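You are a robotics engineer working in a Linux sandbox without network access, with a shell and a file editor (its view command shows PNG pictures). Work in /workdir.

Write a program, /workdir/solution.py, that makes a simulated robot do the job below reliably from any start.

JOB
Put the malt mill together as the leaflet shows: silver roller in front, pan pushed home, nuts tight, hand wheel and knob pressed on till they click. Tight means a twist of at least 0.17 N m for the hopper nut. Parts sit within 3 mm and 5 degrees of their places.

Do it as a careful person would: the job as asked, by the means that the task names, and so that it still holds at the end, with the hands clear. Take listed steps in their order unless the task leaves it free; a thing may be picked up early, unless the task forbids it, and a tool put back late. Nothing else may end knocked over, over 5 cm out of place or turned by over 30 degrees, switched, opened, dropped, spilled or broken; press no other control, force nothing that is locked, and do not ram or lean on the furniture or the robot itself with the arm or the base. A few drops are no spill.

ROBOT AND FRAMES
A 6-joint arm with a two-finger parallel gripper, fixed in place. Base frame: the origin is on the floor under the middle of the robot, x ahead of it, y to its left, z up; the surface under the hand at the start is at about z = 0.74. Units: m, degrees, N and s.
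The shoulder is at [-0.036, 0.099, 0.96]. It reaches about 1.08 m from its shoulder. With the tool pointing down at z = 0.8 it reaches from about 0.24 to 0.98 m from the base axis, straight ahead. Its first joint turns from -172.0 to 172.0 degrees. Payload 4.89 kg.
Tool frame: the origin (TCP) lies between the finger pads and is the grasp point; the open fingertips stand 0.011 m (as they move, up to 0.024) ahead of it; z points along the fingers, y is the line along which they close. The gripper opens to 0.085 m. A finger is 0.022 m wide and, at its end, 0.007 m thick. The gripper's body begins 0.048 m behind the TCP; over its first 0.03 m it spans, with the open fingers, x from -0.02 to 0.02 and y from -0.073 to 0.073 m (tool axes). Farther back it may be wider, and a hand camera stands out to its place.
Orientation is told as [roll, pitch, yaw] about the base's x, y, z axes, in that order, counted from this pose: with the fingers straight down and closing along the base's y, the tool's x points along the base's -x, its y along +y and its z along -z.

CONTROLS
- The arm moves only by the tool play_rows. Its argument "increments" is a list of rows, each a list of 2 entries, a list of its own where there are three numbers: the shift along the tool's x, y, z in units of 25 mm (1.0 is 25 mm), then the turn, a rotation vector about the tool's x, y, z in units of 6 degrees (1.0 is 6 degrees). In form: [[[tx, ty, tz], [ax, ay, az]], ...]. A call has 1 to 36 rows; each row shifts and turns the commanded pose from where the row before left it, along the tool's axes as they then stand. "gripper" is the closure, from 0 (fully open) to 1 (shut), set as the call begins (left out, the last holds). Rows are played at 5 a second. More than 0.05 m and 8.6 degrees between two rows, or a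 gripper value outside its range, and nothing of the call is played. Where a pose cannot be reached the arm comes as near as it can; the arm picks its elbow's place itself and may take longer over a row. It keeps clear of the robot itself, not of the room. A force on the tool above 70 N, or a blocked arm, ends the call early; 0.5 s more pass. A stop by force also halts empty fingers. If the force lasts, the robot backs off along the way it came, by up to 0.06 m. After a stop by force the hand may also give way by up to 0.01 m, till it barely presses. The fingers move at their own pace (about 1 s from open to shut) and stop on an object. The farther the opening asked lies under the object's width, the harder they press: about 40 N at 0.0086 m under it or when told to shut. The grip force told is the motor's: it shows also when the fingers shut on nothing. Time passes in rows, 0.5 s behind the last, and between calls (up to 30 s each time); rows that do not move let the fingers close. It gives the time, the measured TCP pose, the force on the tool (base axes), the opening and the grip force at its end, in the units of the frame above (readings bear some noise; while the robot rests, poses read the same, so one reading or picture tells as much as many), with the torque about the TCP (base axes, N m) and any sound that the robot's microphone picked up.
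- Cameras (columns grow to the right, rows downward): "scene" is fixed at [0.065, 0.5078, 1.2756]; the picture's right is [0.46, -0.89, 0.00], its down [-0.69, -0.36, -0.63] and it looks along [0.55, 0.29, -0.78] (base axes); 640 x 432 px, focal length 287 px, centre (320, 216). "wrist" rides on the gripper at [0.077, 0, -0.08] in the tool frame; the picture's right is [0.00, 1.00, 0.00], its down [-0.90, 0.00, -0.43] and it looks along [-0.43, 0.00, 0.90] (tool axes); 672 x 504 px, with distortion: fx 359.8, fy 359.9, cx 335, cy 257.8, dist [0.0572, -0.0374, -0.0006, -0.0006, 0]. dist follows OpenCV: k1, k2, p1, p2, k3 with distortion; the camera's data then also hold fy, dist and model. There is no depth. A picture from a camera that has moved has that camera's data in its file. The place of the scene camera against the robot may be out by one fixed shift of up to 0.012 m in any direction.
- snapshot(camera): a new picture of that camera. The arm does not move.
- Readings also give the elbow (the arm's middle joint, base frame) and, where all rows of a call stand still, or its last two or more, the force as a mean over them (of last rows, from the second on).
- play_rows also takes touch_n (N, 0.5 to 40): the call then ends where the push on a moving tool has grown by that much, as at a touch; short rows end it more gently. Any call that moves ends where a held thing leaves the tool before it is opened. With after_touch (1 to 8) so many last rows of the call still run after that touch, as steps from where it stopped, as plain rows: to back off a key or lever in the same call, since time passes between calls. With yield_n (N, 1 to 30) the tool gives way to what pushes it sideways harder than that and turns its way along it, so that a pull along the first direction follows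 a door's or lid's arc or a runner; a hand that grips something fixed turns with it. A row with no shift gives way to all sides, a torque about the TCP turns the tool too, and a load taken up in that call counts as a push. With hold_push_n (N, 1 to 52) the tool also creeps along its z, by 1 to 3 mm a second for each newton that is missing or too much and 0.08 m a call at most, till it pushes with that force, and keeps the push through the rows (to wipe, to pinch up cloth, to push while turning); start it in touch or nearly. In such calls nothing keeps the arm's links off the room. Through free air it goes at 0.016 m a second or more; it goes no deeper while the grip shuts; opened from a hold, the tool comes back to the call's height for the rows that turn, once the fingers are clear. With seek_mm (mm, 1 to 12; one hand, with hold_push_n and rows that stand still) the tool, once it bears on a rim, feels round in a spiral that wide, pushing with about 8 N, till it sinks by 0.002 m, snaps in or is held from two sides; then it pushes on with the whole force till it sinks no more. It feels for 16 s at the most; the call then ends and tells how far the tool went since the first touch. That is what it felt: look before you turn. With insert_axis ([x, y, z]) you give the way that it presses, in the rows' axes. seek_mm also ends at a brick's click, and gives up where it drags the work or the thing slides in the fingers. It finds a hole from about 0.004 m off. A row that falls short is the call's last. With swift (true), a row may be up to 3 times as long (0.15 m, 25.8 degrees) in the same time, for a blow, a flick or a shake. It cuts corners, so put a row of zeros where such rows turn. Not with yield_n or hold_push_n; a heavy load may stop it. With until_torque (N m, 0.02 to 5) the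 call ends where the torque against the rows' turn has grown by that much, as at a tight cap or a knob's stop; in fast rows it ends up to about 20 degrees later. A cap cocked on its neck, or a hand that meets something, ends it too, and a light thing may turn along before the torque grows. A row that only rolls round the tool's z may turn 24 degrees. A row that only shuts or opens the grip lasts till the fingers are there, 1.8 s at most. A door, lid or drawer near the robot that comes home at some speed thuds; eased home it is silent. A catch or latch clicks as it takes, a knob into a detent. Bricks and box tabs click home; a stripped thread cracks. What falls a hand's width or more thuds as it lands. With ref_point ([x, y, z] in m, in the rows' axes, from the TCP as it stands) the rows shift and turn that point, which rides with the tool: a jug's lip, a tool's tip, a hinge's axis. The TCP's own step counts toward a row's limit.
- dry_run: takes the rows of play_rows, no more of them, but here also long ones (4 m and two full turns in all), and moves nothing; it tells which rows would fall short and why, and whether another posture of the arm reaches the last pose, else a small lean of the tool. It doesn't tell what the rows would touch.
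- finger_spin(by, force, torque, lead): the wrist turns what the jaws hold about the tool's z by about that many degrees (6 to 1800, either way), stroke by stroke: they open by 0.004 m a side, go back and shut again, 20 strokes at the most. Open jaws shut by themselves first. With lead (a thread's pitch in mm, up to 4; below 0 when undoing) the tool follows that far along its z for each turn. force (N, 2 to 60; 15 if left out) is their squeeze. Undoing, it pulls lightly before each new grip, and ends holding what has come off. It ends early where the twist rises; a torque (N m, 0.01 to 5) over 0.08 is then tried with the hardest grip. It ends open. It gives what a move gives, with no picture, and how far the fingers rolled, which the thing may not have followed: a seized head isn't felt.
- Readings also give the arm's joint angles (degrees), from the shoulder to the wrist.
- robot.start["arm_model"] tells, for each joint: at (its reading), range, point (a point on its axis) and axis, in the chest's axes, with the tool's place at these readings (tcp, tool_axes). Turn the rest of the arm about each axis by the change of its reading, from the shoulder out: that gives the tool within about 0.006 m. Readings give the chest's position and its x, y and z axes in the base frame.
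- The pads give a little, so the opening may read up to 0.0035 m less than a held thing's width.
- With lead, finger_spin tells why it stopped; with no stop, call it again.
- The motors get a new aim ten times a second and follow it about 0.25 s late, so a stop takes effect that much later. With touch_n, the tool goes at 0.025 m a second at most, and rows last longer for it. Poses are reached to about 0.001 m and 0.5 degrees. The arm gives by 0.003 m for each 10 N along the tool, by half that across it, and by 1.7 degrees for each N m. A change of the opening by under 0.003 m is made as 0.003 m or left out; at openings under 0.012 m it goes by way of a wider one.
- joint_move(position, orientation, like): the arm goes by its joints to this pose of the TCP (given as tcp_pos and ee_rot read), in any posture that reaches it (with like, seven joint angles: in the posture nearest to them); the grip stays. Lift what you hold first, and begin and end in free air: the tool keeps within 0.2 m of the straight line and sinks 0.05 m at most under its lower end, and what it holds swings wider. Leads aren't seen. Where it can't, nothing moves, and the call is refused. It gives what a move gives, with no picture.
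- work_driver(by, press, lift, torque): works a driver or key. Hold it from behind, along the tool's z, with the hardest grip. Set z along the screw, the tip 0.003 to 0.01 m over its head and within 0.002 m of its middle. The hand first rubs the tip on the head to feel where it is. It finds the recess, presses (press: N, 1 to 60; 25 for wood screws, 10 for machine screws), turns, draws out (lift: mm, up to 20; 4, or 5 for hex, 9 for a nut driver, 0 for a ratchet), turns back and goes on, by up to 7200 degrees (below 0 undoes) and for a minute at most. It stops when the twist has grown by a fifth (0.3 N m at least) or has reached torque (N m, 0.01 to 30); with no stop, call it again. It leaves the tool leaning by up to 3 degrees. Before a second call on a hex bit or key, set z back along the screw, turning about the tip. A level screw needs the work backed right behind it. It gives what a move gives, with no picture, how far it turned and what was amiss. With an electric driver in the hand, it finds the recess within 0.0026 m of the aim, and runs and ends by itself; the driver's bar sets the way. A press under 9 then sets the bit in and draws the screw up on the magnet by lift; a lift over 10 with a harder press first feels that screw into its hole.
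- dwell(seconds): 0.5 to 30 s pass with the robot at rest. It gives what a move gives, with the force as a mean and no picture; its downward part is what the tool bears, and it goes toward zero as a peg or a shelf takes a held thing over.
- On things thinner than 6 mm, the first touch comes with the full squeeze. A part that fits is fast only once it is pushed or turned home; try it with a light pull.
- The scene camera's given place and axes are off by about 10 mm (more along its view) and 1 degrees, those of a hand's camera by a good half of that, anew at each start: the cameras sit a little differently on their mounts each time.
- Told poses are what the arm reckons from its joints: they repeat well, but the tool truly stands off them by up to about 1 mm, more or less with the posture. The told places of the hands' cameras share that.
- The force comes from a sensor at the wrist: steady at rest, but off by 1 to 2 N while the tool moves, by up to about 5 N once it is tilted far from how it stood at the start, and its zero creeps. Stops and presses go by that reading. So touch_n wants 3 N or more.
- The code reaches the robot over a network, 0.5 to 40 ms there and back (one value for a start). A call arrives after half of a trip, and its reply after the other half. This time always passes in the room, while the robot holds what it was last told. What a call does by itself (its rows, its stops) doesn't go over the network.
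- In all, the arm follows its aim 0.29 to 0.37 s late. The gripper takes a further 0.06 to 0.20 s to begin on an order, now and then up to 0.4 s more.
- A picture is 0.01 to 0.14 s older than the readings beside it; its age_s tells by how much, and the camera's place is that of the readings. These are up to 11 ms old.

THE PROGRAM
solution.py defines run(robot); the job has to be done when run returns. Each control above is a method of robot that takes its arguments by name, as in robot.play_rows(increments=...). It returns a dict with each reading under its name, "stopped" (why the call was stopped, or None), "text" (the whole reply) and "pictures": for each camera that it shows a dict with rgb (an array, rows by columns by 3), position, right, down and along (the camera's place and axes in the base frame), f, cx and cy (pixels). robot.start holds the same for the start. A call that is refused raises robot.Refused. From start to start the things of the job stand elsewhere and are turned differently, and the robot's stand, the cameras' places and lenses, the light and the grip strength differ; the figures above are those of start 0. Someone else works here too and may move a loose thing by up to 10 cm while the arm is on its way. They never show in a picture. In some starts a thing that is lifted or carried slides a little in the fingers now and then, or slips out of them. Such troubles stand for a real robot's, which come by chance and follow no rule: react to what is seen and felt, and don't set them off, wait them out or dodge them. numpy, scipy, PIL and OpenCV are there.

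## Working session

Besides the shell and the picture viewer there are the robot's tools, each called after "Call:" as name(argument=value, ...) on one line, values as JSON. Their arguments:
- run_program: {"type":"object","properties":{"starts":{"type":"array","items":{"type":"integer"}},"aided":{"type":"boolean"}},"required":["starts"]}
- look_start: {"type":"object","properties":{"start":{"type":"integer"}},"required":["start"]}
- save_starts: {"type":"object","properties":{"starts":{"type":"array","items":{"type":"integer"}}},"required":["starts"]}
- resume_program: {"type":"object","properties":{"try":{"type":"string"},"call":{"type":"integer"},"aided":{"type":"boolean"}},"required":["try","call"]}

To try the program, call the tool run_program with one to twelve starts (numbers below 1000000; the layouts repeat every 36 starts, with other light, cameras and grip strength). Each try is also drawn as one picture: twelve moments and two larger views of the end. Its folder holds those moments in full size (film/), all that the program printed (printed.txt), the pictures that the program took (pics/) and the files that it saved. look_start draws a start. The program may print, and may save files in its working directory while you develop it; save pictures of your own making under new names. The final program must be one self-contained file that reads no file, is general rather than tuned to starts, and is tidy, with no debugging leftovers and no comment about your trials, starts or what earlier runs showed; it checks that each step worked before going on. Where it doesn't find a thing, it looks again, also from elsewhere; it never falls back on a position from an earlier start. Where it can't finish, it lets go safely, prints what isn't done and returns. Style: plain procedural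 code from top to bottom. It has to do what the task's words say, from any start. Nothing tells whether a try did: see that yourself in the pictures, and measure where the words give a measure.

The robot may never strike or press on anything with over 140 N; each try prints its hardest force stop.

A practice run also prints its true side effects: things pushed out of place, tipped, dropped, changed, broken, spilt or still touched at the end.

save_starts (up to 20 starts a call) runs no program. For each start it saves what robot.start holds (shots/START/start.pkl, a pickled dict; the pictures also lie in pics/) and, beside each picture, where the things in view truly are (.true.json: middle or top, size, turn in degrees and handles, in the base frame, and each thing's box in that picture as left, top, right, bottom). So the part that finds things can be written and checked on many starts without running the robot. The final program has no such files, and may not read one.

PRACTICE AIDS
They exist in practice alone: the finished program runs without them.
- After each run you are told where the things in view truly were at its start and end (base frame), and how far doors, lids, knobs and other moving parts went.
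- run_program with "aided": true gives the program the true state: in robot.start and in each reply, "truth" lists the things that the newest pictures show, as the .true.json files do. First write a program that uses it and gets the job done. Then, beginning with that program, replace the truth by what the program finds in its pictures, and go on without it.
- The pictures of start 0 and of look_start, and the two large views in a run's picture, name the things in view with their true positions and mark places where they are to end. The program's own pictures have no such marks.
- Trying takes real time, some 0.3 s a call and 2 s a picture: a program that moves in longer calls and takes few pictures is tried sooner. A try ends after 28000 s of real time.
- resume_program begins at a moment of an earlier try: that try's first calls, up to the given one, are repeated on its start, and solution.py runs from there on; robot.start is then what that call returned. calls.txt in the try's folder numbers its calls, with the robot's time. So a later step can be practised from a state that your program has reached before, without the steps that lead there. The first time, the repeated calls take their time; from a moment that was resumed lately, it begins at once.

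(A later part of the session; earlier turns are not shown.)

```bash
cd /workdir && cat dev/src/50_find* dev/src/52_stray*
```

```text
# ---------------------------------------------------------------- finding things

CELL = 4 * MM
LAYERS = np.array([0, 5, 12, 21, 30, 42, 58, 74, 95, 113]) * MM


def ramp(values, low, high):
    return np.clip((values - low) / (high - low), 0, 1)


def tints(view):
    """Logarithms of red over green, of blue over green and of green."""
    red, green, blue = np.log(cv2.blur(view.smooth, (3, 3)) + 4).transpose(2, 0, 1)
    return red - green, blue - green, green


def largest_patch(mask):
    labels, count = ndimage.label(ndimage.binary_opening(mask, iterations=2))
    return labels == 1 + np.argmax(np.bincount(labels.ravel())[1:]) if count else labels > 0


def green_spot(view):
    """Where the largest green patch of a picture stands on the table, or None."""
    redness, blueness, _ = tints(view)
    rows, columns = np.nonzero(largest_patch((redness < -0.3) & (blueness < 0.03)))
    if len(rows) < 300:
        return None
    spot = on_table(view, np.c_[columns.mean(), rows.mean()], 0.06)[0]
    return spot if outward(spot)[1] < 1.1 else None


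def table_tint(view, spot):
    """The median tint of the table round a spot."""
    points = np.vstack([ring(radius, shift(*spot[:2], TABLE_HEIGHT))[0] for radius in (0.12, 0.15, 0.18, 0.21)])
    pixels = project(view, points)
    return np.median(sample(np.dstack(tints(view)[:2]), pixels[in_picture(view, pixels), None])[:, 0], axis=0)


def on_table(view, pixels, z=0.0):
    """Where the lines of sight through pixels come down to a height over the table."""
    rays = np.c_[(pixels - view.centre) / view.focal, np.ones(len(pixels))] @ view.pose[:3, :3].T
    return view.pose[:3, 3] + rays * (now.table + z - view.pose[2, 3]) / np.minimum(rays[:, 2:], -0.01)


def colour_maps(view, masked):
    """How much each pixel looks like each of the colours, and last whether it counts at all."""
    redness, blueness, light = tints(view)
    u, v = redness - now.tint[0], blueness - now.tint[1]
    shown = ~silhouette(view, view.hand + masked, 3)
    if now.outline is not None:
        coarse = np.mgrid[1.5:shown.shape[1]:4, 1.5:shown.shape[0]:4].T
        inside = inside_by(now.outline, on_table(view, coarse.reshape(-1, 2))).reshape(coarse.shape[:2])
        shown &= cv2.resize(inside, shown.shape[::-1]) > 0
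    like_table = 1 - ramp(np.hypot(u, v), 0.07, 0.12)
    light = light - np.median(light[like_table > 0.5] if like_table.max() > 0.5 else light)
    green = ramp(-u, 0.12, 0.25) * ramp(-v, 0.08, 0.18)
    red = ramp(u, 0.3, 0.42) * ramp(u + v, 0.0, 0.15)
    yellow = ramp(-v, 0.28, 0.42) * ramp(u, 0.0, 0.1) * (1 - red)
    grey = (1 - green) * (1 - red) * (1 - yellow)
    pale = grey * np.maximum(1 - like_table, ramp(light, 0.2, 0.4)) * ramp(light, -1.1, -0.6)
    black = grey * np.maximum((1 - like_table) * ramp(-light, 0.15, 0.5), ramp(-light, 0.8, 1.1))
    table = like_table * (1 - black) * (1 - pale)
    slope = np.linalg.norm(cv2.morphologyEx(view.smooth, cv2.MORPH_GRADIENT, np.ones((3, 3))), axis=2)
    edge = cv2.blur(cv2.dilate(ramp(slope - 6 * view.noise, 8, 45), np.ones((3, 3))), (3, 3))
    maps = np.dstack([table, green, yellow, red, pale, black, edge, 1 - table, np.ones_like(u)])
    doubtful = pale * black * silhouette(view, mill())
    return (maps * (shown * (1 - doubtful))[..., None]).astype(np.float32)


def make_chart(views, centre, reach, layers=LAYERS, masked=()):
    """The views' mean colours in layers of cells over the table, and where any view shows it bare."""
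    steps = np.arange(-reach, reach, CELL)
    cells = np.dstack(np.meshgrid(centre[0] + steps, centre[1] + steps, now.table, indexing='ij'))
    total = np.zeros((len(layers), *cells.shape[:2], len(COLOURS) + 1), np.float32)
    bare = np.zeros(cells.shape[:2], np.float32)
    for view in views:
        colours = colour_maps(view, list(masked))
        for k, z in enumerate(layers):
            pixels = project(view, cells.reshape(-1, 3) + z * EZ).reshape(*bare.shape, 2).astype(np.float32)
            layer = cv2.remap(colours, pixels, None, cv2.INTER_NEAREST)
            total[k] += layer
            bare = bare if k else np.maximum(bare, layer[..., 0])
    return SimpleNamespace(cells=cells, bare=bare, colours=total[..., :-1] / np.maximum(total[..., -1:], 1),
                           witnesses=total[..., -1])


def note_table(views, centre):
    """Note the table's outline, and the room that it and the robot's stand leave the arm."""
    now.outline = None
    chart = make_chart(views, centre, 0.9, [0.0])
    points = chart.cells[largest_patch(chart.bare > 0.6)][:, :2]
    if len(points) < 500:
        raise Failed('the table is not in view')
    now.outline = ConvexHull(points).equations
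    now.room = ConvexHull(np.vstack([points, ring(0.3, shift(*SHOULDER))[0][:, :2]])).equations


def footprint_rim(part, pose):
    """Points on the table just outside what a part covers."""
    reach = int(np.linalg.norm(part.size) / CELL) + 4
    covered = np.zeros((2 * reach + 1, 2 * reach + 1), np.uint8)
    for body in part.solids:
        corners = (16 * (apply(pose, body.corners)[:, 1::-1] / CELL + reach)).astype(np.int32)
        cv2.fillConvexPoly(covered, cv2.convexHull(corners), 1, shift=4)
    rim = ndimage.distance_transform_edt(covered == 0)
    return (np.argwhere((rim > 0.5) & (rim < 2.5)) - reach) @ np.eye(2, 3) * CELL


def template(thing, rest):
    """Points (x, y, layer, colour, weight) on a thing's faces, on its upper edges and round its foot."""
    part = thing.model
    upper = part.edge[~hidden(part.solids, part.edge, apply(inverse(rest), EZ))]
    groups = [(apply(rest, part.face), part.colour, part.weight), (apply(rest, upper), COLOURS.index('edge'), 1),
              (footprint_rim(part, rest), 0, 1)]
    for points, colour, weight in groups:
        rows = np.column_stack(np.broadcast_arrays(*points.T[:2], np.abs(points[:, 2:] - LAYERS).argmin(axis=1),
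                                                   colour, weight))
        rows = rows[(points[:, 2] < LAYERS[-1] + CELL) & ((points[:, 1] < 0.04) | (thing.name != 'leaflet'))]
        yield rows[np.unique(np.linspace(0, len(rows) - 1, 90).astype(int))]


def likely_poses(thing, chart):
    """Scores and poses at which a thing's colours and edges fit the chart with bare table round it."""
    size, colours = len(chart.bare), chart.colours.copy()
    colours[0, :, :, 0] = chart.bare
    if now.rest.pose is not None and 'roller' in thing.name:
        beside = depth_outside(now.rest.model.bound, apply(inverse(now.rest.pose), chart.cells.reshape(-1, 3)))
        colours[0, beside.reshape(size, size) < 2 * CELL, 0] = 1
    spots = ndimage.binary_dilation(colours[LAYERS < thing.model.size[2] + CELL, :, :, -1].max(axis=0) > 0.5)
    spots[spots] = inside_by(now.outline, chart.cells[spots]) > 0.2 * min(thing.model.size)
    spots &= ndimage.binary_dilation(chart.bare > 0.5, iterations=24)
    flat, places, found = np.flatnonzero(spots)[:, None], chart.cells[spots], []

    def mean_under(rows, yaw):
        cells = np.round(rows[:, :2] @ turn(EZ, -yaw)[:2, :2] / CELL) @ (size, 1) + rows[:, 2] * size ** 2
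        index = flat * len(COLOURS) + (cells * len(COLOURS) + rows[:, 3]).astype(int)
        return colours.take(index, mode='clip') @ (rows[:, 4] / rows[:, 4].sum()).astype(np.float32)

    for rest in thing.rests if spots.any() else ():
        faces, edges, rim = template(thing, rest)
        for yaw in np.arange(0, 360 / len(upright(thing.alike)), min(15, 1.2 / max(thing.model.size))):
            scores = mean_under(faces, yaw) ** 0.6 * (0.2 + 0.8 * mean_under(edges, yaw)) * mean_under(rim, yaw)
            for _ in range(5):
                best = scores.argmax()
                found.append((scores[best], shift(*places[best]) @ turn(EZ, yaw) @ rest))
                scores[np.linalg.norm(places - places[best], axis=1) < 0.03] = 0
    return sorted(found, key=lambda item: -item[0])


def overlaps(thing, pose):
    """Whether a thing at a pose would stand where another is known to be."""
    points = apply(pose, thing.model.face)
    return any((depth_outside(other.model.bound, apply(inverse(other.pose), points)) < -MM).mean() > 0.1
               for other in now.things if other is not thing and other is not now.held and other.pose is not None
               and not ('roller' in thing.name + other.name and 'rest' in (thing.name, other.name)))


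def turned_apart(thing, poses, pose):
    """The angles between some poses of a thing and another, up to the thing's symmetry."""
    traces = np.einsum('nij,kij->nk', np.array(poses)[:, :3, :3], (pose @ thing.alike)[:, :3, :3])
    return np.degrees(np.arccos(np.clip((traces.max(axis=1) - 1) / 2, -1, 1)))


def displacement(thing, a, b):
    """How far a thing at one pose sticks out of the space that it takes at another."""
    corners = apply(inverse(b) @ a, np.vstack([body.corners for body in thing.model.solids]))
    return np.min([distance_outside(body, corners) for body in thing.model.solids], axis=0).max()


def scattered(thing, pose, spread, count):
    """Poses scattered round one by a spread of shifts and of turns about the thing's middle."""
    steps = now.chance.normal(size=(count, 6)) * np.r_[spread[:3], np.radians(spread[3:])]
    middle = shift(*apply(pose, thing.model.middle))
    return middle @ np.array([twist(step) for step in steps]) @ inverse(middle) @ pose


def fit_widely(views, thing, pose, spread):
    """Fit from a pose and, while the edges match poorly, from others round it."""
    best = fit(views, thing.model, pose, spread, others=in_the_way(thing))
    for _ in range(16):
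        if best[1] < 0.85:
            start = scattered(thing, best[0], spread, 1)[0]
            found = fit(views, thing.model, start, spread, others=in_the_way(thing))
            best = found if found[1] > best[1] + 0.05 else best
    return best


def best_views(views, thing, pose, count):
    """The views that show most of a thing at a pose."""
    def shown(view):
        share = seen(view, thing.model, pose, thing.model.edge[::5], in_the_way(thing)).mean()
        return share / np.linalg.norm(view.pose[:3, 3] - pose[:3, 3]) ** 0.4
    return sorted(views, key=shown)[-count:]


def identify(thing, views, chart):
    """The upright pose at which a thing's colours and edges match the views best, or None."""
    tried, best = [], (0.0, None)
    for score, pose in likely_poses(thing, chart):
        if len(tried) == 20 or score < 0.1 or best[0] > score + 0.85:
            break
        apart = [np.linalg.norm(apply(pose - old, thing.model.middle)) for old in tried]
        alike = [way < 0.015 and turned_apart(thing, [old], pose)[0] < 25 for way, old in zip(apart, tried)]
        if any(alike) or sum(way < 0.05 for way in apart) > 4 or overlaps(thing, pose):
            continue
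        tried.append(pose)
        pose, share = fit(best_views(views, thing, pose, 3), thing.model, pose, ROUGHLY, (10, 8, 6, 4, 3, 2),
                          in_the_way(thing))
        LOG('      ', thing.name, '%.2f %.2f' % (score, share), _r(pose[:3, 3] / MM, 0), round(heading(pose[:3, 0])))
        if share > 0.4 and score + 1.5 * share > best[0]:
            best = score + 1.5 * share, pose
    if best[1] is None:
        return None
    views = best_views(views, thing, best[1], 4)
    pose = fit(views, thing.model, turned_right(views, thing, best[1]), ROUGHLY, (4, 3), in_the_way(thing))[0]
    return fit(views, thing.model, levelled(thing, pose), ON_TABLE, (3, 2), in_the_way(thing))[0]


def most_upright(thing, pose):
    return max(pose @ thing.alike, key=lambda same: round(same[2, 2], 6))


def levelled(thing, pose):
    """The nearest pose in which a thing stands upright on the table or on the rollers' rest."""
    pose = most_upright(thing, pose)
    height = min((now.table + rest[2, 3] for rest in thing.rests), key=lambda z: abs(z - pose[2, 3]))
    return shift(*pose[:2, 3], height) @ turn(EZ, heading(pose[:3, 0]))


def odd_share(views, thing, pose):
    """How well the views show those edges of a thing that tell one of its ends from the other."""
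    hits = [[0.4] * 8]
    for view in views:
        points, tangents = visible_edges(view, thing.model, pose, in_the_way(thing))
        odd = np.min([depth_outside(body, points * (-1, -1, 1)) for body in thing.model.solids], axis=0) > MM
        if thing.name == 'knob':
            odd = (np.hypot(*points.T[:2]) < 6 * MM) & (unit(apply(inverse(pose), view.pose[:3, 3]))[2] < -0.4)
        if odd.any():
            hits.append(on_edge(view, *measure_edges(view, pose, points[odd], tangents[odd], 2)[2:]))
    return np.concatenate(hits).mean()


def turned_right(views, thing, pose):
    """The pose turned so that the thing's wall, handle, collar or bore is where the views show it."""
    if thing.name == 'knob':
        turns = [np.eye(4), at(z=26) @ turn(EX, 180)]
    elif thing.name == 'hand wheel':
        turns = [turn(EZ, angle) for angle in range(0, 360, 4)]
    else:
        turns = HALF_TURNS if thing.name in ('frame', 'pan', 'black roller', 'silver roller') else [np.eye(4)]
    LOG('      odd', thing.name, _r([odd_share(views, thing, pose @ t) for t in turns[:2]], 2))
    return max(pose @ np.array(turns), key=lambda turned: odd_share(views, thing, turned))


def find_frame(views, spot):
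    """Where the frame stands near a spot, as far as an uncalibrated camera tells; or None."""
    frame = now.frame
    clearest = best_views(views, frame, shift(*spot), 1)
    likely = likely_poses(frame, make_chart(views, spot, 0.26))[:8]
    fits = [fit(clearest, frame.model, pose, UNCALIBRATED, (14, 10, 8, 6, 4, 3)) for _, pose in likely]
    LOG('      frame', [(_r(a[0], 2), _r(b[1], 2)) for a, b in zip(likely, fits)])
    pose, share = max(fits, key=lambda found: found[1], default=(None, 0))
    return shift(*pose[:2, 3], now.table) @ turn(EZ, heading(pose[:3, 0])) if share > 0.4 else None


# ---------------------------------------------------------------- things that lie any way up

GRID = 48
HEIGHTS = np.arange(0.01, 0.24, 0.012)


def lookalikes(thing):
    """Model and pose of those solids of the other things that share a colour with a thing."""
    colours = ['mixed'] + [body.colour for body in thing.model.solids]
    return [(SimpleNamespace(solids=[body for body in other.solids if body.colour in colours]), pose)
            for other, pose in in_the_way(thing)]


def stray_spots(thing, views, centre, reach):
    """The middles of the patches in a thing's main colour that no other thing accounts for."""
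    chart = make_chart(views, centre, reach, HEIGHTS, lookalikes(thing))
    points = chart.cells + HEIGHTS[:, None, None, None] * EZ
    width = np.median(thing.model.size)
    match = chart.colours[..., COLOURS.index(thing.model.solids[0].colour)] ** 2 * np.minimum(chart.witnesses / 2, 1)
    match = ndimage.gaussian_filter(match, 0.3 * width / np.array([0.012, CELL, CELL]), mode='nearest')
    beside_mill = np.linalg.norm(chart.cells - now.frame.pose[:3, 3], axis=2) > 0.12
    match[(HEIGHTS > width / 2 + 0.02)[:, None, None] & beside_mill] = 0
    spots, least = [], max(0.3 * match.max(), 0.04)
    while len(spots) < 6 and match.max() > least:
        spots.append(points.reshape(-1, 3)[match.argmax()])
        LOG('      stray', thing.name, _r(spots[-1] / MM, 0), '%.2f' % match.max())
        match[np.linalg.norm(points - spots[-1], axis=3) < 0.03 + max(thing.model.size) / 2] = 0
    return spots


def patch_round(view, thing, spot):
    """A coarse window of a view round a spot: where it shows a thing's colours, and where it counts."""
    colours = colour_maps(view, lookalikes(thing))
    half = (np.linalg.norm(thing.model.size) / 2 + 0.015) * view.focal[0] / np.linalg.norm(view.pose[:3, 3] - spot)
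    corner, cell = project(view, spot[None])[0] - half, 2 * half / GRID
    pixels = (corner + (np.mgrid[:GRID, :GRID].T + 0.5) * cell).astype(np.float32)
    window = cv2.remap(cv2.GaussianBlur(colours, (0, 0), 0.3 * cell), pixels, None, cv2.INTER_NEAREST)
    return SimpleNamespace(view=view, corner=corner, cell=cell, counts=0.3 + 0.7 * window[..., -1].ravel(),
                           shows=window[..., np.unique(thing.model.colour)].sum(axis=2).ravel())


def cover(patches, thing, poses):
    """How well a thing at each of the poses covers the patches' colours and nothing else."""
    placed = thing.model.skin @ poses[:, :3, :3].transpose(0, 2, 1) + poses[:, None, :3, 3]
    both, either = 0.0, 1e-6
    for patch in patches:
        cells = ((project(patch.view, placed.reshape(-1, 3)) - patch.corner) / patch.cell).astype(int)
        covered = np.zeros((len(poses), GRID * GRID), np.float32)
        np.put_along_axis(covered, (cells.clip(0, GRID - 1) @ (1, GRID)).reshape(len(poses), -1), 1, axis=1)
        both += covered @ patch.shows
        either += covered @ (patch.counts - patch.shows) + patch.shows.sum()
    return both / either


def above_table(thing, poses):
    poses[:, 2, 3] = np.maximum(poses[:, 2, 3], now.table - (poses[:, 2, :3] @ thing.model.corners.T).min(axis=1))
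    return poses


def best_cover(patches, thing, pose, scales):
    """Improve a pose's cover by trying others round it, nearer and nearer."""
    for scale in scales:
        spread = scale * np.repeat([0.08 * max(thing.model.size), 12], 3)
        poses = above_table(thing, np.vstack([[pose], scattered(thing, pose, spread, 40)]))
        pose = poses[cover(patches, thing, poses).argmax()]
    return pose


def covering_poses(patches, thing, spot):
    """Poses, turned in all ways, at which a thing covers its colours round a spot."""
    for _ in range(2):
        poses = above_table(thing, scattered(thing, shift(*spot - thing.model.middle), (0, 0, 0, 180, 180, 180), 1200))
        scores = cover(patches, thing, poses)
        spot = apply(best_cover(patches, thing, poses[scores.argmax()], (1.5, 1, 1, 0.5)), thing.model.middle)
    found = []
    while scores.max() > 0 and len(found) < 16:
        found.append(best_cover(patches, thing, poses[scores.argmax()], (0.8, 0.6, 0.4, 0.3, 0.2, 0.1)))
        scores[turned_apart(thing, poses, poses[scores.argmax()]) < 30] = 0
    return found


def can_rest(thing, pose):
    """Whether a thing at a pose bears on something, and sinks neither into the table nor into the mill."""
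    spheres, others = part_spheres(thing.model, pose), [other for other in now.things if other is not thing]
    fixed = [other for other in others if other.on_mill is not None or other.name == 'leaflet']
    height = spheres[:, 2].min() - now.table
    return min(height, distance_to(fixed, spheres)) > -4 * MM and min(height, distance_to(others, spheres)) < 5 * MM


def pose_in(views, thing, spot, guesses=()):
    """The pose that suits the views best, among some guesses and all turns round a spot, and its merit."""
    patches = [patch_round(view, thing, spot) for view in views]

    def merit(found):
        return found[1] + 0.5 * cover(patches, thing, found[0][None])[0] if can_rest(thing, found[0]) else 0.0

    fits = [fit(views, thing.model, pose, ANYHOW, (10, 7, 5, 3, 2), in_the_way(thing))
            for pose in list(guesses) + covering_poses(patches, thing, spot)]
    if not fits:
        return None, 0.0
    best = max(fits, key=merit)
    best = max(best, fit_widely(views, thing, turned_right(views, thing, best[0]), ANYHOW), key=merit)
    best = fit(views, thing.model, turned_right(views, thing, best[0]), ANYHOW, (3, 2), in_the_way(thing))
    pose = best[0]
    LOG('      poses', thing.name, _r(sorted(map(merit, fits), reverse=True)[:5], 2), '%.2f' % merit(best), _r(apply(inverse(now.frame.pose) @ pose, thing.model.middle) / MM, 0), 'share %.2f' % best[1], 'tilt %.0f' % angle_between(pose[:3, 2], EZ))
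    level = levelled(thing, pose)
    if displacement(thing, pose, level) < 3 * MM and turned_apart(thing, [level], pose)[0] < 20:
        pose = fit(views, thing.model, level, ON_TABLE, (3, 2), in_the_way(thing))[0]
    return pose, merit(best)
```

```bash
cd /workdir && cat dev/src/55_survey* dev/src/60_plan* dev/src/65_frame*
```

```text
# ---------------------------------------------------------------- looking round

SEARCH_ORDER = ('leaflet', 'pan', 'hand wheel', 'guard', 'lid', 'rest', 'hopper', 'black roller', 'silver roller',
                'keeper', 'knob', 'nut')
OVERVIEW = [(0, 0.5, 0.39), (-20, 0.5, 0.39), (-36, 0.52, 0.39), (-24, 0.72, 0.34), (0, 0.72, 0.34),
            (20, 0.72, 0.34), (36, 0.72, 0.34), (40, 0.52, 0.39), (20, 0.5, 0.39)]
PLAUSIBLE, CONVINCING = 0.6, 0.95
ROUND_THE_FRAME = [(0.35, 0, 60), (0.24, -50, 45), (0.22, -115, 64), (0.25, 0, 30), (0.24, 50, 45), (0.22, 115, 64)]


def look_from(tool):
    """A list with the picture from a tool pose; empty where the arm has no way there."""
    if clearance(tool, FULL_OPENING) < 0.01:
        return []
    try:
        travel(tool)
    except Failed:
        return []
    if now.opening < FULL_OPENING - 5:
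        set_fingers(FULL_OPENING)
    return [look()]


def look_at(point, distance, side, dip):
    return look_from(camera_aim(point, distance, outward(point)[0] + side, dip))


def overview(spot, aside=0):
    """Pictures of the whole table from above; they tell the arm how much room it has as it goes."""
    views = []
    for side, radius, height in OVERVIEW:
        views += look_from(polar(outward(spot)[0] + side + aside, radius, now.table + height) @ FINGERS_DOWN)
        if now.tint is None and views:
            now.tint = table_tint(views[0], spot)
        note_table(now.views + views, spot)
    return views


def leave_start():
    """Swing the arm into the range of joint angles that is used here, and lift the hand."""
    poses, forward = [now.aim], -np.sign(outward(now.aim[:3, 3])[0])
    while joints_for(poses[-1]) is None and len(poses) < 30:
        poses.append(shift(*SHOULDER) @ turn(EZ, 2 * forward) @ shift(*-SHOULDER) @ drawn_in(poses[-1], 0.004))
    high = raised(poses[-1], TABLE_HEIGHT + 0.36)
    if high is None or not play([shift(z=0.02) @ pose for pose in poses] + line(shift(z=0.02) @ poses[-1], high)):
        raise Failed('the arm cannot leave its start')


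def spot_frame():
    """Roughly where the frame is: from the fixed camera, or else by a sweep of the hand's."""
    spot = green_spot(make_view(now.robot.start['pictures']['scene']))
    for side in 0, -35, 35, -70, 70:
        if spot is None:
            views = look_from(polar(outward(now.robot.start['tcp_pos'])[0] + side, 0.5, 1.13) @ FINGERS_DOWN)
            spot = green_spot(views[0]) if views else None
    if spot is None:
        raise Failed('the frame is nowhere to be seen')
    return spot


def identify_loose(views, names=SEARCH_ORDER):
    """Find all the things of these names that are not yet on the mill."""
    loose = [thing for name in names for thing in now.things if thing.name == name and thing.on_mill is None]
    for thing in loose:
        thing.pose = None
    chart = make_chart(views, now.frame.pose[:3, 3], 0.76, masked=mill())
    for thing in loose:
        thing.pose = identify(thing, views, chart)


def survey():
    """Find the frame, calibrate the camera on it and find everything else."""
    leave_start()
    frame, spot = now.frame, spot_frame()
    for aside in 0, 10:
        now.views += overview(spot, aside)
        frame.pose = find_frame(now.views, spot)
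        if frame.pose is not None:
            break
    else:
        raise Failed('the frame was not found')
    calibrate(now.views, (14, 12, 10, 8, 6, 4, 3))
    frame.pose = turned_right(now.views, frame, frame.pose)
    identify_loose(now.views, ['leaflet'])
    for place in ROUND_THE_FRAME:
        now.views += look_at(apply(frame.pose, frame.model.middle), *place)
        calibrate(now.views, (10, 7, 5, 3))
    frame.pose = turned_right(now.views, frame, frame.pose)
    calibrate(now.views, (3, 2, 2))
    note_table(now.views, spot)
    identify_loose(now.views)
    if any(thing.pose is None for thing in now.things):
        identify_loose(now.views + overview(spot, -10))


def views_round(spot, distance):
    """Pictures of a spot from three sides, as far as the arm gets to them."""
    views = []
    for choices in ((-50, 55), (-30, 45), (-30, 65)), ((0, 75), (0, 55), (0, 35)), ((50, 55), (30, 45), (30, 65)):
        views += next(filter(None, (look_at(spot, distance, side, dip) for side, dip in choices)), [])
    return views


def examine(thing, guess):
    """How a thing lies at about a guessed pose, from close views, and the merit of that pose."""
    spot, distance = apply(guess, thing.model.middle), 0.19 + max(thing.model.size) / 2
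    views = views_round(spot, distance)
    if len(views) < 2:
        views += views_round(spot, distance + 0.1)
    return pose_in(views, thing, spot, [guess]) if views else (None, 0.0)


def hints_in(views, thing, centre, reach):
    """The few likeliest poses of a thing round a centre: standing, on its seat or lying anyhow."""
    guesses = [identify(thing, views, make_chart(views, centre, reach, masked=mill()))]
    guesses += [now.frame.pose @ seat for seat in thing.seats[:1]]
    places = [(apply(pose, thing.model.middle), [pose]) for pose in guesses if pose is not None]
    places += [(spot, []) for spot in stray_spots(thing, views, centre, reach)]
    found = [pose_in(best_views(views, thing, shift(*spot), 3), thing, spot, poses) for spot, poses in places]
    hints = []
    for pose, merit in sorted(found, key=lambda result: -result[1]):
        if merit > 0.5 and all(np.linalg.norm(apply(pose - other, thing.model.middle)) > 0.02 for other in hints):
            hints.append(pose)
    return hints[:3]


def search(thing):
    """Find a thing anew: round where it was last known and, while doubt is left, over the whole table."""
    last, thing.pose, best = thing.pose, None, (None, PLAUSIBLE)
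    for aside in [5, -8] if last is None else [None, 5, -8]:
        if aside is None:
            centre, reach = np.r_[last[:2, 3], now.table + 0.03], 0.28
            views = views_round(centre, 0.38)
        else:
            centre, reach = now.frame.pose[:3, 3], 0.76
            views = overview(centre, aside)
            identify_loose(views, [name for name in SEARCH_ORDER[1:] if name != thing.name])
        for hint in hints_in(views, thing, centre, reach) if views else ():
            if best[1] < CONVINCING:
                best = max(best, examine(thing, hint), key=lambda found: found[1])
        if best[1] >= CONVINCING or (best[0] is not None and aside is not None):
            thing.pose = best[0]
            return
    raise Failed('the %s was not found' % thing.name)


def check_mill(view, guide):
    """Refine the mill's place on the frame or on a mounted part; tells whether the view shows it there."""
    pose, share = fit([view], guide.model, guide.pose, ON_TABLE, others=in_the_way(guide))
    if share > 0.4:
        place_frame(pose @ inverse(guide.on_mill))
    return share > 0.4


def find_mill():
    """Make sure of where the mill stands, from its front."""
    frame = now.frame
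    views = look_at(apply(frame.pose, frame.model.middle), 0.28, 0, 50)
    if views and check_mill(views[0], frame):
        return
    last, views = frame.pose, views_round(frame.pose[:3, 3], 0.38)
    for thing in now.things:
        thing.pose = None if thing.on_mill is not None else thing.pose
    pose = identify(frame, views, make_chart(views, last[:3, 3], 0.28))
    place_frame(last if pose is None else pose)
    if pose is None:
        raise Failed('the frame was not found again')


# ---------------------------------------------------------------- choosing grasps and places

STAND_OFF = 0.07


def ajar(grasp):
    return min(grasp.width + 8, FULL_OPENING)


def strain(tool):
    """How awkward a tool pose is for the arm: more where it failed before, and infinite out of reach."""
    lean = angle_between(tool[:3, 2], -EZ)
    joints = joints_for(tool) if lean < 66 else None
    if joints is None or joints_for(tool @ shift(z=-STAND_OFF)) is None:
        return np.inf
    mishaps = sum(np.all(np.less(gap(tool, other), (0.025, 25))) for other in now.mishaps)
    return (lean / 45) ** 2 + 0.4 * (joints[5] / 150) ** 2 + max(30 - joints[2], 0) / 15 + \
        max(abs(joints[4] - 90) - 50, 0) / 15 + 0.7 * mishaps


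def hand_room(thing, pose, grasp, opening):
    """The clearance of the hand on its way to a grasp of a thing at a pose."""
    room = 0.04
    for back in 0.0, 0.02, 0.045, STAND_OFF:
        hand = hand_model(round(opening)).spheres
        own = distance_to([SimpleNamespace(model=thing.model, pose=shift(z=back) @ inverse(grasp.pose))], hand)
        room = min(room, clearance(pose @ grasp.pose @ shift(z=-back), opening, but=[thing]),
                   0.04 if own > 0.8 * MM else -1.0)
        if room < 0:
            break
    return room


def easiest_pose(thing, poses, grasp, opening):
    """The cost of a grasp at whichever of the thing's poses suits it best, and that pose."""
    costs = [strain(pose @ grasp.pose) for pose in poses]
    best = np.inf, None
    for index in np.argsort(costs):
        if costs[index] >= best[0]:
            break
        room = hand_room(thing, poses[index], grasp, opening)
        cost = costs[index] + max(0.008 - room, 0) / 0.008
        if room > MM and cost < best[0]:
            best = cost, poses[index]
    return best


def best_grasp(thing, grasps, source, targets):
    """The easiest grasp that takes a thing from a pose to one of the targets, or None."""
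    best = None
    for grasp in grasps:
        taking, origin = easiest_pose(thing, source @ thing.alike, grasp, grasp.opening)
        if origin is None or (best is not None and taking + grasp.cost >= best.cost):
            continue
        leaving, goal = easiest_pose(thing, targets, grasp, ajar(grasp))
        if goal is not None and (best is None or taking + leaving + grasp.cost < best.cost):
            best = SimpleNamespace(thing=thing, grasp=grasp, origin=origin, goal=goal,
                                   cost=taking + leaving + grasp.cost)
    return best


# ---------------------------------------------------------------- placing the frame

def frame_places():
    """Poses for the frame with its open front towards the robot, the nearest and handiest first."""
    frame, places = now.frame, []
    for x in np.arange(-0.14, 0.141, 0.02):
        for y in np.arange(-0.14, 0.141, 0.02):
            spot = frame.pose[:3, 3] + (x, y, 0)
            direction, radius = outward(spot)
            for askew in 0, -15, 15, -30, 30:
                cost = np.hypot(x, y) / 0.05 + (askew / 25) ** 2 + max(radius - 0.7, 0) / 0.025
                pose = shift(*spot) @ turn(EZ, direction + askew - 90)
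                if 0.55 < radius < 0.81 and inside_by(now.outline, apply(pose, frame.model.corners)).min() > 0.03:
                    places.append((cost, pose))
    return [pose for _, pose in sorted(places, key=lambda place: place[0])]


def suits_frame(pose, margin):
    """Whether the frame has room at a pose, and the hand can work round it there."""
    frame = now.frame
    others = [thing for thing in now.things if thing is not frame]
    if any(distance_to(others, part_spheres(frame.model, at(z=z) @ pose)) < margin for z in (0, 15, 30)):
        return False
    for part in now.parts:
        ignored = [frame] + ([part] if part.name == 'pan' else now.parts)
        tools = ((pose @ seat @ grasp.pose, grasp) for seat in part.seats for grasp in part.fitting)
        if not any(strain(tool) < 3 and clearance(tool, ajar(grasp), ignored) > 0.006 for tool, grasp in tools):
            return False
    return True


def plan_frame(frame):
    """A move that turns the frame's front towards the robot, or None."""
    places = frame_places()
    for margin, farthest in (0.03, 0.78), (0.015, 0.78), (0.008, 0.81):
        for pose in places:
            if outward(pose[:3, 3])[1] < farthest and suits_frame(pose, margin):
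                plan = best_grasp(frame, frame.fitting, frame.pose, [pose])
                if plan is not None:
                    return plan
    return None


def face_frame(frame):
    """Stand the frame so that its front looks towards the robot, moving parts that crowd it if need be."""
    direction, radius = outward(frame.pose[:3, 3])
    if abs(wrap(heading(frame.pose[:3, 1]) - direction)) < 30 and radius < 0.76 and suits_frame(frame.pose, 0.0):
        return
    found = [part for part in now.parts if part.pose is not None]
    for part in sorted(found, key=lambda part: gap(part.pose, frame.pose)[0]):
        plan = plan_frame(frame)
        if plan is not None:
            take(plan)
            set_down(plan.goal)
            find_mill()
            return
        move_aside(part)
    raise Failed('there is no room to turn the frame')
```

```bash
cd /workdir && cat dev/src/70_steps* dev/src/80_mount*
```

```text
# ---------------------------------------------------------------- taking and putting down

def fingers_empty():
    return now.opening < now.grasp.width - 6


def check_hold(view):
    """Follow a slide of the held part in the fingers; the simplest pose that fits the view is taken."""
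    held, believed = now.held, now.tool @ now.in_hand
    if fingers_empty():
        raise Failed('the %s slipped out of the fingers' % held.name)
    pose, share = fit([view], held.model, believed, SLIDING, (3, 2, 2), in_the_way(), now.tool)
    LOG('   tight', _m(believed, pose, held), '%.2f' % share)
    for sunk, spread in (0, SLIDING), (4, SLIDING), (8, SLIDING), (12, SLIDING), (None, TILTING):
        if share < 0.8 or sunk is None:
            start = pose if sunk is None else at(z=-sunk) @ believed
            found = fit([view], held.model, start, spread, (12, 8, 6, 4, 3, 2), in_the_way(), now.tool)
            pose, share = found if found[1] > share + 0.1 else (pose, share)
    LOG('   in hand', _m(believed, pose, held), '%.2f' % share)
    if share < 0.3:
        raise Failed('the %s is not in the fingers as it was taken' % held.name)
    if displacement(held, pose, believed) > (0.8 if share > 0.8 else 1.5) * MM:
        now.in_hand = inverse(now.tool) @ pose


def squeezed(in_hand, grasp):
    """A part's pose in the hand once the pads have centred it and laid it flat."""
    miss = in_hand @ grasp.square
    return shift(miss[0, 3], 0, miss[2, 3]) @ turn(EY, rotation_vector(miss)[1]) @ inverse(grasp.square)


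def take(plan):
    """Grasp a thing as planned and lift it a little."""
    thing, grasp = plan.thing, plan.grasp
    thing.pose = plan.origin
    now.tried = [thing.pose @ grasp.pose]
    travel(thing.pose @ grasp.pose @ shift(z=-STAND_OFF), grasp.opening)
    pose, share = fit_widely([look()], thing, thing.pose, ON_TABLE)
    if share < 0.4:
        raise Failed('the %s is not where it was' % thing.name)
    thing.pose = pose
    settle(thing.pose @ grasp.pose @ shift(z=-0.04))
    if not feel(0.04 * now.aim[:3, 2], 0.004, 8):
        raise Failed('the fingers met something on their way to the %s' % thing.name)
    if fit([look()], thing.model, thing.pose, ON_TABLE, (4, 3, 2), in_the_way(thing))[1] < 0.35:
        raise Failed('the %s is not between the fingers' % thing.name)
    set_fingers(grasp.width - 10)
    if abs(now.opening + 1 - grasp.width) > 3.5:
        set_fingers(grasp.opening)
        raise Failed('the fingers missed the %s' % thing.name)
    now.held, now.grasp, now.in_hand = thing, grasp, squeezed(inverse(now.tool) @ thing.pose, grasp)
    if not feel(0.025 * EZ, 0.005, 40 if thing is now.frame else 14) and not fingers_empty():
        release()
        raise Failed('the %s is stuck' % thing.name)
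    check_hold(look())


def release():
    """Open the fingers and draw them back."""
    now.held.pose, now.held = now.tool @ now.in_hand, None
    set_fingers(ajar(now.grasp))
    nudge(-STAND_OFF * now.aim[:3, 2], 0.015)


def set_down(goal):
    """Put the held thing on the table."""
    thing, now.tried = now.held, [goal @ inverse(now.in_hand)]
    travel(shift(z=0.03) @ goal @ inverse(now.in_hand))
    feel(-0.038 * EZ, 1.5 * MM, 12 if thing is now.frame else 6)
    if not fingers_empty() and apply(now.tool @ now.in_hand - goal, thing.model.middle)[2] > 0.009:
        raise Failed('there is something in the way of the %s' % thing.name)
    release()
    thing.pose = goal


def clear_hand():
    """Get the hand empty and free: what it still holds goes back to where it was taken."""
    if now.held is not None and not fingers_empty():
        try:
            return set_down(now.held.pose)
        except Failed:
            if not fingers_empty():
                feel((now.table - now.tool[2, 3]) * EZ, 0.005, 8)
                return release()
    if now.held is not None:
        now.held.pose, now.held = shift(*now.tool[:2, 3] - now.held.pose[:2, 3]) @ now.held.pose, None
    if now.tool[2, 3] < now.table + 0.25:
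        feel(-STAND_OFF * now.aim[:3, 2], 0.01, 12)


def free_spots(thing):
    """A few places on the table within easy reach that have room all round, the best first."""
    others = [other for other in now.things if other is not thing]
    radius, spots = np.linalg.norm(thing.model.size[:2]) / 2, []
    for side in range(-60, 61, 4):
        for reach in np.arange(0.48, 0.81, 0.04):
            spot = polar(outward(now.frame.pose[:3, 3])[0] + side, reach, now.table)[:3, 3]
            room = distance_to(others, np.array([[*spot, radius + 0.04]])) + 0.04
            if room > 0.012 and inside_by(now.outline, spot)[0] > radius + 0.05:
                spots.append((np.linalg.norm(spot - thing.pose[:3, 3]) + abs(reach - 0.66) - 6 * room, spot))
    chosen = []
    for _, spot in sorted(spots, key=lambda entry: entry[0]):
        if all(np.linalg.norm(spot - other) > 0.08 for other in chosen):
            chosen.append(spot)
    return chosen[:6]


def tilt_of(pose):
    return angle_between(pose[:3, 2], EZ)


def put_on_table(part, pose):
    """The pose shifted so that the part touches the table with its middle over the origin."""
    pose = shift(*-apply(pose, part.model.middle)) @ pose
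    return shift(z=now.table - apply(pose, part.model.corners)[:, 2].min()) @ pose


def toppled(part, pose):
    """How a part comes to rest that is let go at a pose."""
    from_centre = part.model.corners - part.model.face.mean(axis=0)
    for step in np.r_[[3.0] * 40, 0.8 ** np.arange(-4, 12)]:
        corners = from_centre @ pose[:3, :3].T
        pose = turn(unit(np.cross(corners[corners[:, 2].argmin()], EZ)), step) @ pose
    pose = most_upright(part, pose)
    return put_on_table(part, levelled(part, pose) if tilt_of(pose) < 8 else pose)


def straighter(part, pose):
    """Pairs of a pose in which to let go of a part and the more upright one that it topples to."""
    tilt, found = tilt_of(pose), []
    for side in [heading(pose[:3, 2])] if tilt < 170 else heading(pose[:3, 0]) + np.arange(0, 360, 45):
        axis = turn(EZ, side)[:3, 1]
        for left in [angle for angle in (0, 15, 30, 45, 60, 75, 90, 100, 110, 120, 135) if angle < tilt]:
            rest = put_on_table(part, turn(axis, left - tilt) @ pose)
            ends = [toppled(part, turn(axis, more) @ rest) for more in (0, 8)]
            if max(map(tilt_of, ends)) <= max(tilt - 25, 1):
                found.append((rest, ends[0]))
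    return sorted(found, key=lambda pair: round(tilt_of(pair[1]) / 20) * 1000 + tilt_of(pair[0]))


def keep_off_table(tools, opening):
    """Which of the tool poses lean little enough and keep the hand off the table."""
    hand = hand_model(round(opening)).spheres
    lowest = tools[:, 2, 3] + (tools[:, 2, :3] @ hand[:, :3].T - hand[:, 3]).min(axis=1)
    return (lowest > now.table + 1.2 * MM) & (tools[:, 2, 2] < -0.41)


def askew(grasps, count):
    """Grasps that come at a part a little askew, so that the closing pads turn it square."""
    for index in now.chance.integers(len(grasps), size=count):
        grasp, step = grasps[index], now.chance.normal(size=6)
        pads = at(z=fingertip(grasp.width) - 5)
        miss = pads @ twist(step * (3 * MM, 3 * MM, MM, 0.25, 0.1, 0.25)) @ inverse(pads)
        yield SimpleNamespace(pose=grasp.pose @ miss, square=grasp.pose, width=grasp.width, cost=step @ step / 3,
                              opening=min(grasp.width + now.chance.uniform(5, 18), FULL_OPENING))


def holds_for(part, grasps, pose, rest):
    """The holds (cost, grasp, origin) on a part at a pose with which it could be put down at rest."""
    origins = pose @ part.alike
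    for grasp in grasps:
        free = keep_off_table(origins @ grasp.pose, grasp.opening)
        free &= keep_off_table(rest @ part.alike @ grasp.square, grasp.opening)
        cost, origin = easiest_pose(part, origins[free], grasp, grasp.opening)
        if origin is not None:
            yield cost + grasp.cost, grasp, origin


def can_go_on(part, pose, seats):
    """Whether a part at a pose can be taken for fitting or be set straighter."""
    if tilt_of(pose) < 1:
        return not seats or best_grasp(part, part.fitting, pose, seats) is not None
    return any(any(holds_for(part, part.shifting, pose, rest)) for rest, _ in straighter(part, pose))


def shifts(part, grasps, lying, rest):
    """Plans that put a part down at rest on a free spot, each with the shift and turn that take it there."""
    holds = sorted(holds_for(part, grasps, lying, rest), key=lambda hold: hold[0])[:12]
    for spot in free_spots(part) if holds else ():
        plans = []
        for place in (shift(*spot[:2]) @ turn(EZ, yaw) for yaw in range(0, 360, 30)):
            for cost, grasp, origin in holds:
                goal = place @ rest @ inverse(lying) @ origin
                plans.append(SimpleNamespace(thing=part, grasp=grasp, origin=origin, goal=goal, place=place,
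                                             cost=cost + strain(goal @ grasp.square)))
        offered = []
        for plan in sorted(plans, key=lambda plan: plan.cost):
            if plan.cost < np.inf and not any(plan.place is place for place in offered) and \
                    hand_room(part, plan.goal, SimpleNamespace(pose=plan.grasp.square), ajar(plan.grasp)) > MM:
                offered.append(plan.place)
                yield plan


def plan_shift(part, seats=()):
    """A move that brings a part nearer to being taken for fitting: upright, in free space and in reach."""
    lying, fallback = most_upright(part, part.pose), None
    for rest, end in straighter(part, lying) + [(put_on_table(part, lying), toppled(part, lying))]:
        for plan in shifts(part, part.shifting, lying, rest):
            if can_go_on(part, plan.place @ end, seats):
                return plan
            fallback = fallback or plan
    return fallback


def plan_freeing(part):
    """For a part that is hemmed in: a move of a part beside it, or one with a grasp that is askew."""
    for other in now.parts:
        if other is not part and other.on_mill is None:
            plan = plan_shift(other) if distance_to([other], part_spheres(part.model, part.pose)) < 0.03 else None
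            if plan is not None:
                return plan
    grasps = (askew(part.shifting, 12000 // (len(part.alike) + 3)) for _ in range(3))
    return next((plan for some in grasps for plan in shifts(part, some, part.pose, put_on_table(part, part.pose))), None)


def move_aside(part, seats=()):
    """Put a part on a free spot of the table, as upright as the hand can set it."""
    plan = plan_shift(part, seats) or plan_freeing(part)
    if plan is None:
        raise Failed('the hand cannot get at the %s' % part.name)
    take(plan)
    set_down(plan.goal)
    search(plan.thing)


def fetch(part):
    """Take a part so that it can be fitted, after moving or righting it if need be; gives its seat."""
    seats = [now.frame.pose @ seat for seat in part.seats]
    for _ in range(6):
        plan = best_grasp(part, part.fitting, part.pose, seats)
        LOG('plan', part.name, None if plan is None else _r(plan.cost, 2))
        if plan is not None:
            take(plan)
            return inverse(now.frame.pose) @ plan.goal
        move_aside(part, seats)
    raise Failed('the %s cannot be taken for fitting' % part.name)


# ---------------------------------------------------------------- fitting the parts

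HOVER = {'black roller': 42, 'silver roller': 42, 'keeper': 30, 'hopper': 22, 'guard': 40, 'lid': 14}
THREAD, STROKE = 6.0, 25
# Twists in N m: the aim, and what will do where the fingers slide round the nut before that.
TIGHT, TIGHT_ENOUGH = 0.3, 0.22


def guide_for(part):
    """What a part is lined up with."""
    return next(other for other in now.things if other.name == ('hopper' if part.name in ('guard', 'lid') else 'frame'))


def line_up(seat, offset):
    """Bring the held part to an offset (mm) from its seat, looking at it and at the mill."""
    travel(now.frame.pose @ at(*offset) @ seat @ inverse(now.in_hand))
    for _ in range(3):
        view = look()
        if not check_mill(view, guide_for(now.held)):
            raise Failed('the mill is not where it was')
        check_hold(view)
        goal = now.frame.pose @ at(*offset) @ seat @ inverse(now.in_hand)
        correction = gap(goal, now.tool)[0]
        settle(goal)
        if correction < 5 * MM:
            break


def way_to_seat(seat):
    """What the held part lacks of its seat, in mm along the frame's axes."""
    held = inverse(now.frame.pose) @ now.tool @ now.in_hand
    return (apply(seat, now.held.model.middle) - apply(held, now.held.model.middle)) / MM


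def feed(way, step=1.0, force=8):
    """Shift the tool by millimetres along the frame's axes until it presses on something."""
    through = feel(now.frame.pose[:3, :3] @ np.array(way) * MM, step * MM, force)
    if now.held is not None and fingers_empty():
        raise Failed('the %s slipped out of the fingers' % now.held.name)
    return through


def seek(direction):
    """Let a part that bears on a rim feel round for its way in, along a direction of the frame."""
    axis = now.aim[:3, :3].T @ now.frame.pose[:3, :3] @ direction
    play([], rest=2, seek_mm=3, hold_push_n=10, insert_axis=axis.tolist())
    now.aim = now.tool


def insert(seat, direction, hover, short=0.0, force=12):
    """Bring the held part along a direction of the frame to its seat, or to so many mm short of it."""
    for _ in range(3):
        line_up(seat, -hover * direction)
        for seeking in False, True:
            if seeking:
                seek(direction)
            feed(direction * (way_to_seat(seat) @ direction - short + 3), force=force)
            LOG('way', _r(way_to_seat(seat)))
            if way_to_seat(seat) @ direction < short + (2.2 if seeking else 1.5):
                return
        feed(direction * (way_to_seat(seat) @ direction - hover), 2, 15)
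    raise Failed('the %s does not go on to its seat' % now.held.name)


def slide_in_pan(seat):
    """Lower the pan between the cheeks, just short of the back wall, and push it home."""
    for _ in range(3):
        line_up(seat, (0, -12, 112))
        if feed((0, 0, -80), 4, 12):
            feed((0, 0, -38))
        LOG('way', _r(way_to_seat(seat)))
        if way_to_seat(seat)[2] > -6:
            feed((0, 17, 0), force=9)
            LOG('way', _r(way_to_seat(seat)))
            if way_to_seat(seat)[1] < 3:
                return
        feed((0, way_to_seat(seat)[1] - 12, 0), 2, 15)
        feed((0, 0, way_to_seat(seat)[2] + 112), 4, 15)
    raise Failed('the pan does not go home')


def press_on(seat):
    """Press the knob or the hand wheel on to its shaft till it clicks."""
    inward, now.heard = -seat[:3, 2], ''
    insert(seat, inward, 22, force=10)
    for force in 13, 17:
        if 'snap' not in now.heard:
            feed(7 * inward, 0.7, force)
    if 'snap' not in now.heard:
        feed(-22 * inward, 2, 15)
        raise Failed('the %s does not click' % now.held.name)


def twist_felt(poses):
    """The twist about the tool's axis at the end of a move."""
    play(poses)
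    return -now.torque @ now.tool[:3, 2]


def wrench(start):
    """One slow stroke with a firm grip, ending once the nut is tight; gives the twist that it came to."""
    zero, twists, most = np.mean([twist_felt([start]) for _ in range(4)]), [0.0, 0.0], 0.0
    set_fingers(0)
    for angle in range(3, 2 * STROKE, 3):
        twists.append(twist_felt([start @ turn(EZ, angle)]) - zero)
        most = max(most, np.mean(twists[-3:]))
        if most >= TIGHT:
            break
    LOG('twists', _r(twists, 2))
    return most


def screw_down(seat):
    """Set a nut on its stud, run it down in strokes that clear the hopper, and tighten it."""
    insert(seat, -EZ, 20, THREAD, force=5)
    loose, light, snug, twists = closure(ajar(now.grasp)), closure(now.grasp.width - 4), False, []
    set_fingers(ajar(now.grasp))
    settle(now.frame.pose @ at(z=THREAD - 1) @ seat @ inverse(now.grasp.pose @ now.in_hand) @ now.grasp.pose)
    start, end = now.aim @ turn(EZ, -STROKE), now.aim @ turn(EZ, STROKE)
    for _ in range(75):
        play([now.aim] + line(now.aim, start, angle=12.5), gripper=loose)
        if not snug:
            snug = not play([start] + line(start, end, angle=12.5), gripper=light, until_torque=0.15)
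            continue
        twists.append(wrench(start))
        snug = twists[-1] > 0.06
        if twists[-1] >= TIGHT or sum(twist > TIGHT_ENOUGH for twist in twists) == 3:
            set_fingers(ajar(now.grasp))
            move(start @ turn(EZ, STROKE))
            return
    release()
    raise Failed('the nut does not come tight')


def is_seated(part):
    """Whether pictures show a part on its seat; where the first leaves doubt, it looks from other sides."""
    views = [look()]
    check_mill(views[0], guide_for(part))
    pose, share = fit(views, part.model, part.pose, ON_SEAT, (4, 3, 2), in_the_way(part))
    LOG('seated', part.name, _m(part.pose, pose, part), '%.2f' % share)
    if share > 0.7 and displacement(part, pose, part.pose) < 2 * MM:
        return True
    views += views_round(apply(part.pose, part.model.middle), 0.25)
    pose, share = fit(views, part.model, part.pose, ON_SEAT, (4, 3, 2), in_the_way(part))
    other, other_share = fit_widely(views, part, pose, ANYHOW)
    LOG('examined', part.name, len(views), _m(part.pose, pose, part), '%.2f' % share, _m(part.pose, other, part), '%.2f' % other_share)
    pose, share = (other, other_share) if other_share > share + 0.05 else (pose, share)
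    return share > 0.35 and displacement(part, pose, part.pose) < 3 * MM


def mount_part(part):
    seat = fetch(part)
    if part.name == 'pan':
        slide_in_pan(seat)
    elif part.name == 'nut':
        screw_down(seat)
    elif part.name in HOVER:
        insert(seat, -EZ, HOVER[part.name])
    else:
        press_on(seat)
    release()
    part.on_mill, part.pose = seat, now.frame.pose @ seat
    if not is_seated(part):
        part.on_mill = None
        raise Failed('the %s is not on its seat' % part.name)


# ---------------------------------------------------------------- the job

ATTEMPTS = 12


def persist(step, thing):
    """Do a step; after a mishap, free the hand, find the mill and the thing again and try anew."""
    now.mishaps, now.tried = [], []
    for attempt in range(ATTEMPTS):
        try:
            if attempt:
                clear_hand()
                find_mill()
            if thing.pose is None or (attempt and thing is not now.frame):
                search(thing)
            return step(thing)
        except Failed as trouble:
            now.mishaps, now.tried = now.mishaps + now.tried, []
            print('Attempt %d with the %s: %s.' % (attempt + 1, thing.name, trouble))
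            LOG('TROUBLE', thing.name, _r(apply(inverse(now.frame.pose), now.tool[:3, 3]) / MM, 0), str(trouble).replace('the arm was stopped on its way: stopped', ''))
    raise Failed('no attempt with the %s worked' % thing.name)


def withdraw():
    """Leave the hand empty, open and well above the table."""
    try:
        if now.held is not None or now.tool[2, 3] < now.table + 0.1:
            clear_hand()
        travel(polar(outward(now.tool[:3, 3])[0], 0.48, now.table + 0.36) @ FINGERS_DOWN)
        set_fingers(FULL_OPENING)
    except (Failed, now.robot.Refused) as trouble:
        print('The hand stays where it is: %s.' % trouble)


def run(robot):
    now.robot, now.heard, now.held, now.views, now.chance = robot, '', None, [], np.random.default_rng(0)
    now.table, now.tint, now.outline, now.room, now.mount, now.zoom = TABLE_HEIGHT, None, None, None, np.eye(4), 1.0
    now.frame, now.parts, now.rest = mill_frame(), mill_parts(), new_thing('rest', rest_model(), HALF_TURNS)
    now.things = [now.frame] + now.parts + [now.rest, new_thing('leaflet', leaflet_model())]
    read(robot.start)
    now.aim = now.tool
    try:
        survey()
        persist(face_frame, now.frame)
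        for part in now.parts:
            persist(mount_part, part)
        print('The mill is assembled.')
    except (Failed, robot.Refused) as trouble:
        print('Stopped: %s.' % trouble)
        print('Not fitted: %s.' % ', '.join(part.name for part in now.parts if part.on_mill is None))
    withdraw()
```

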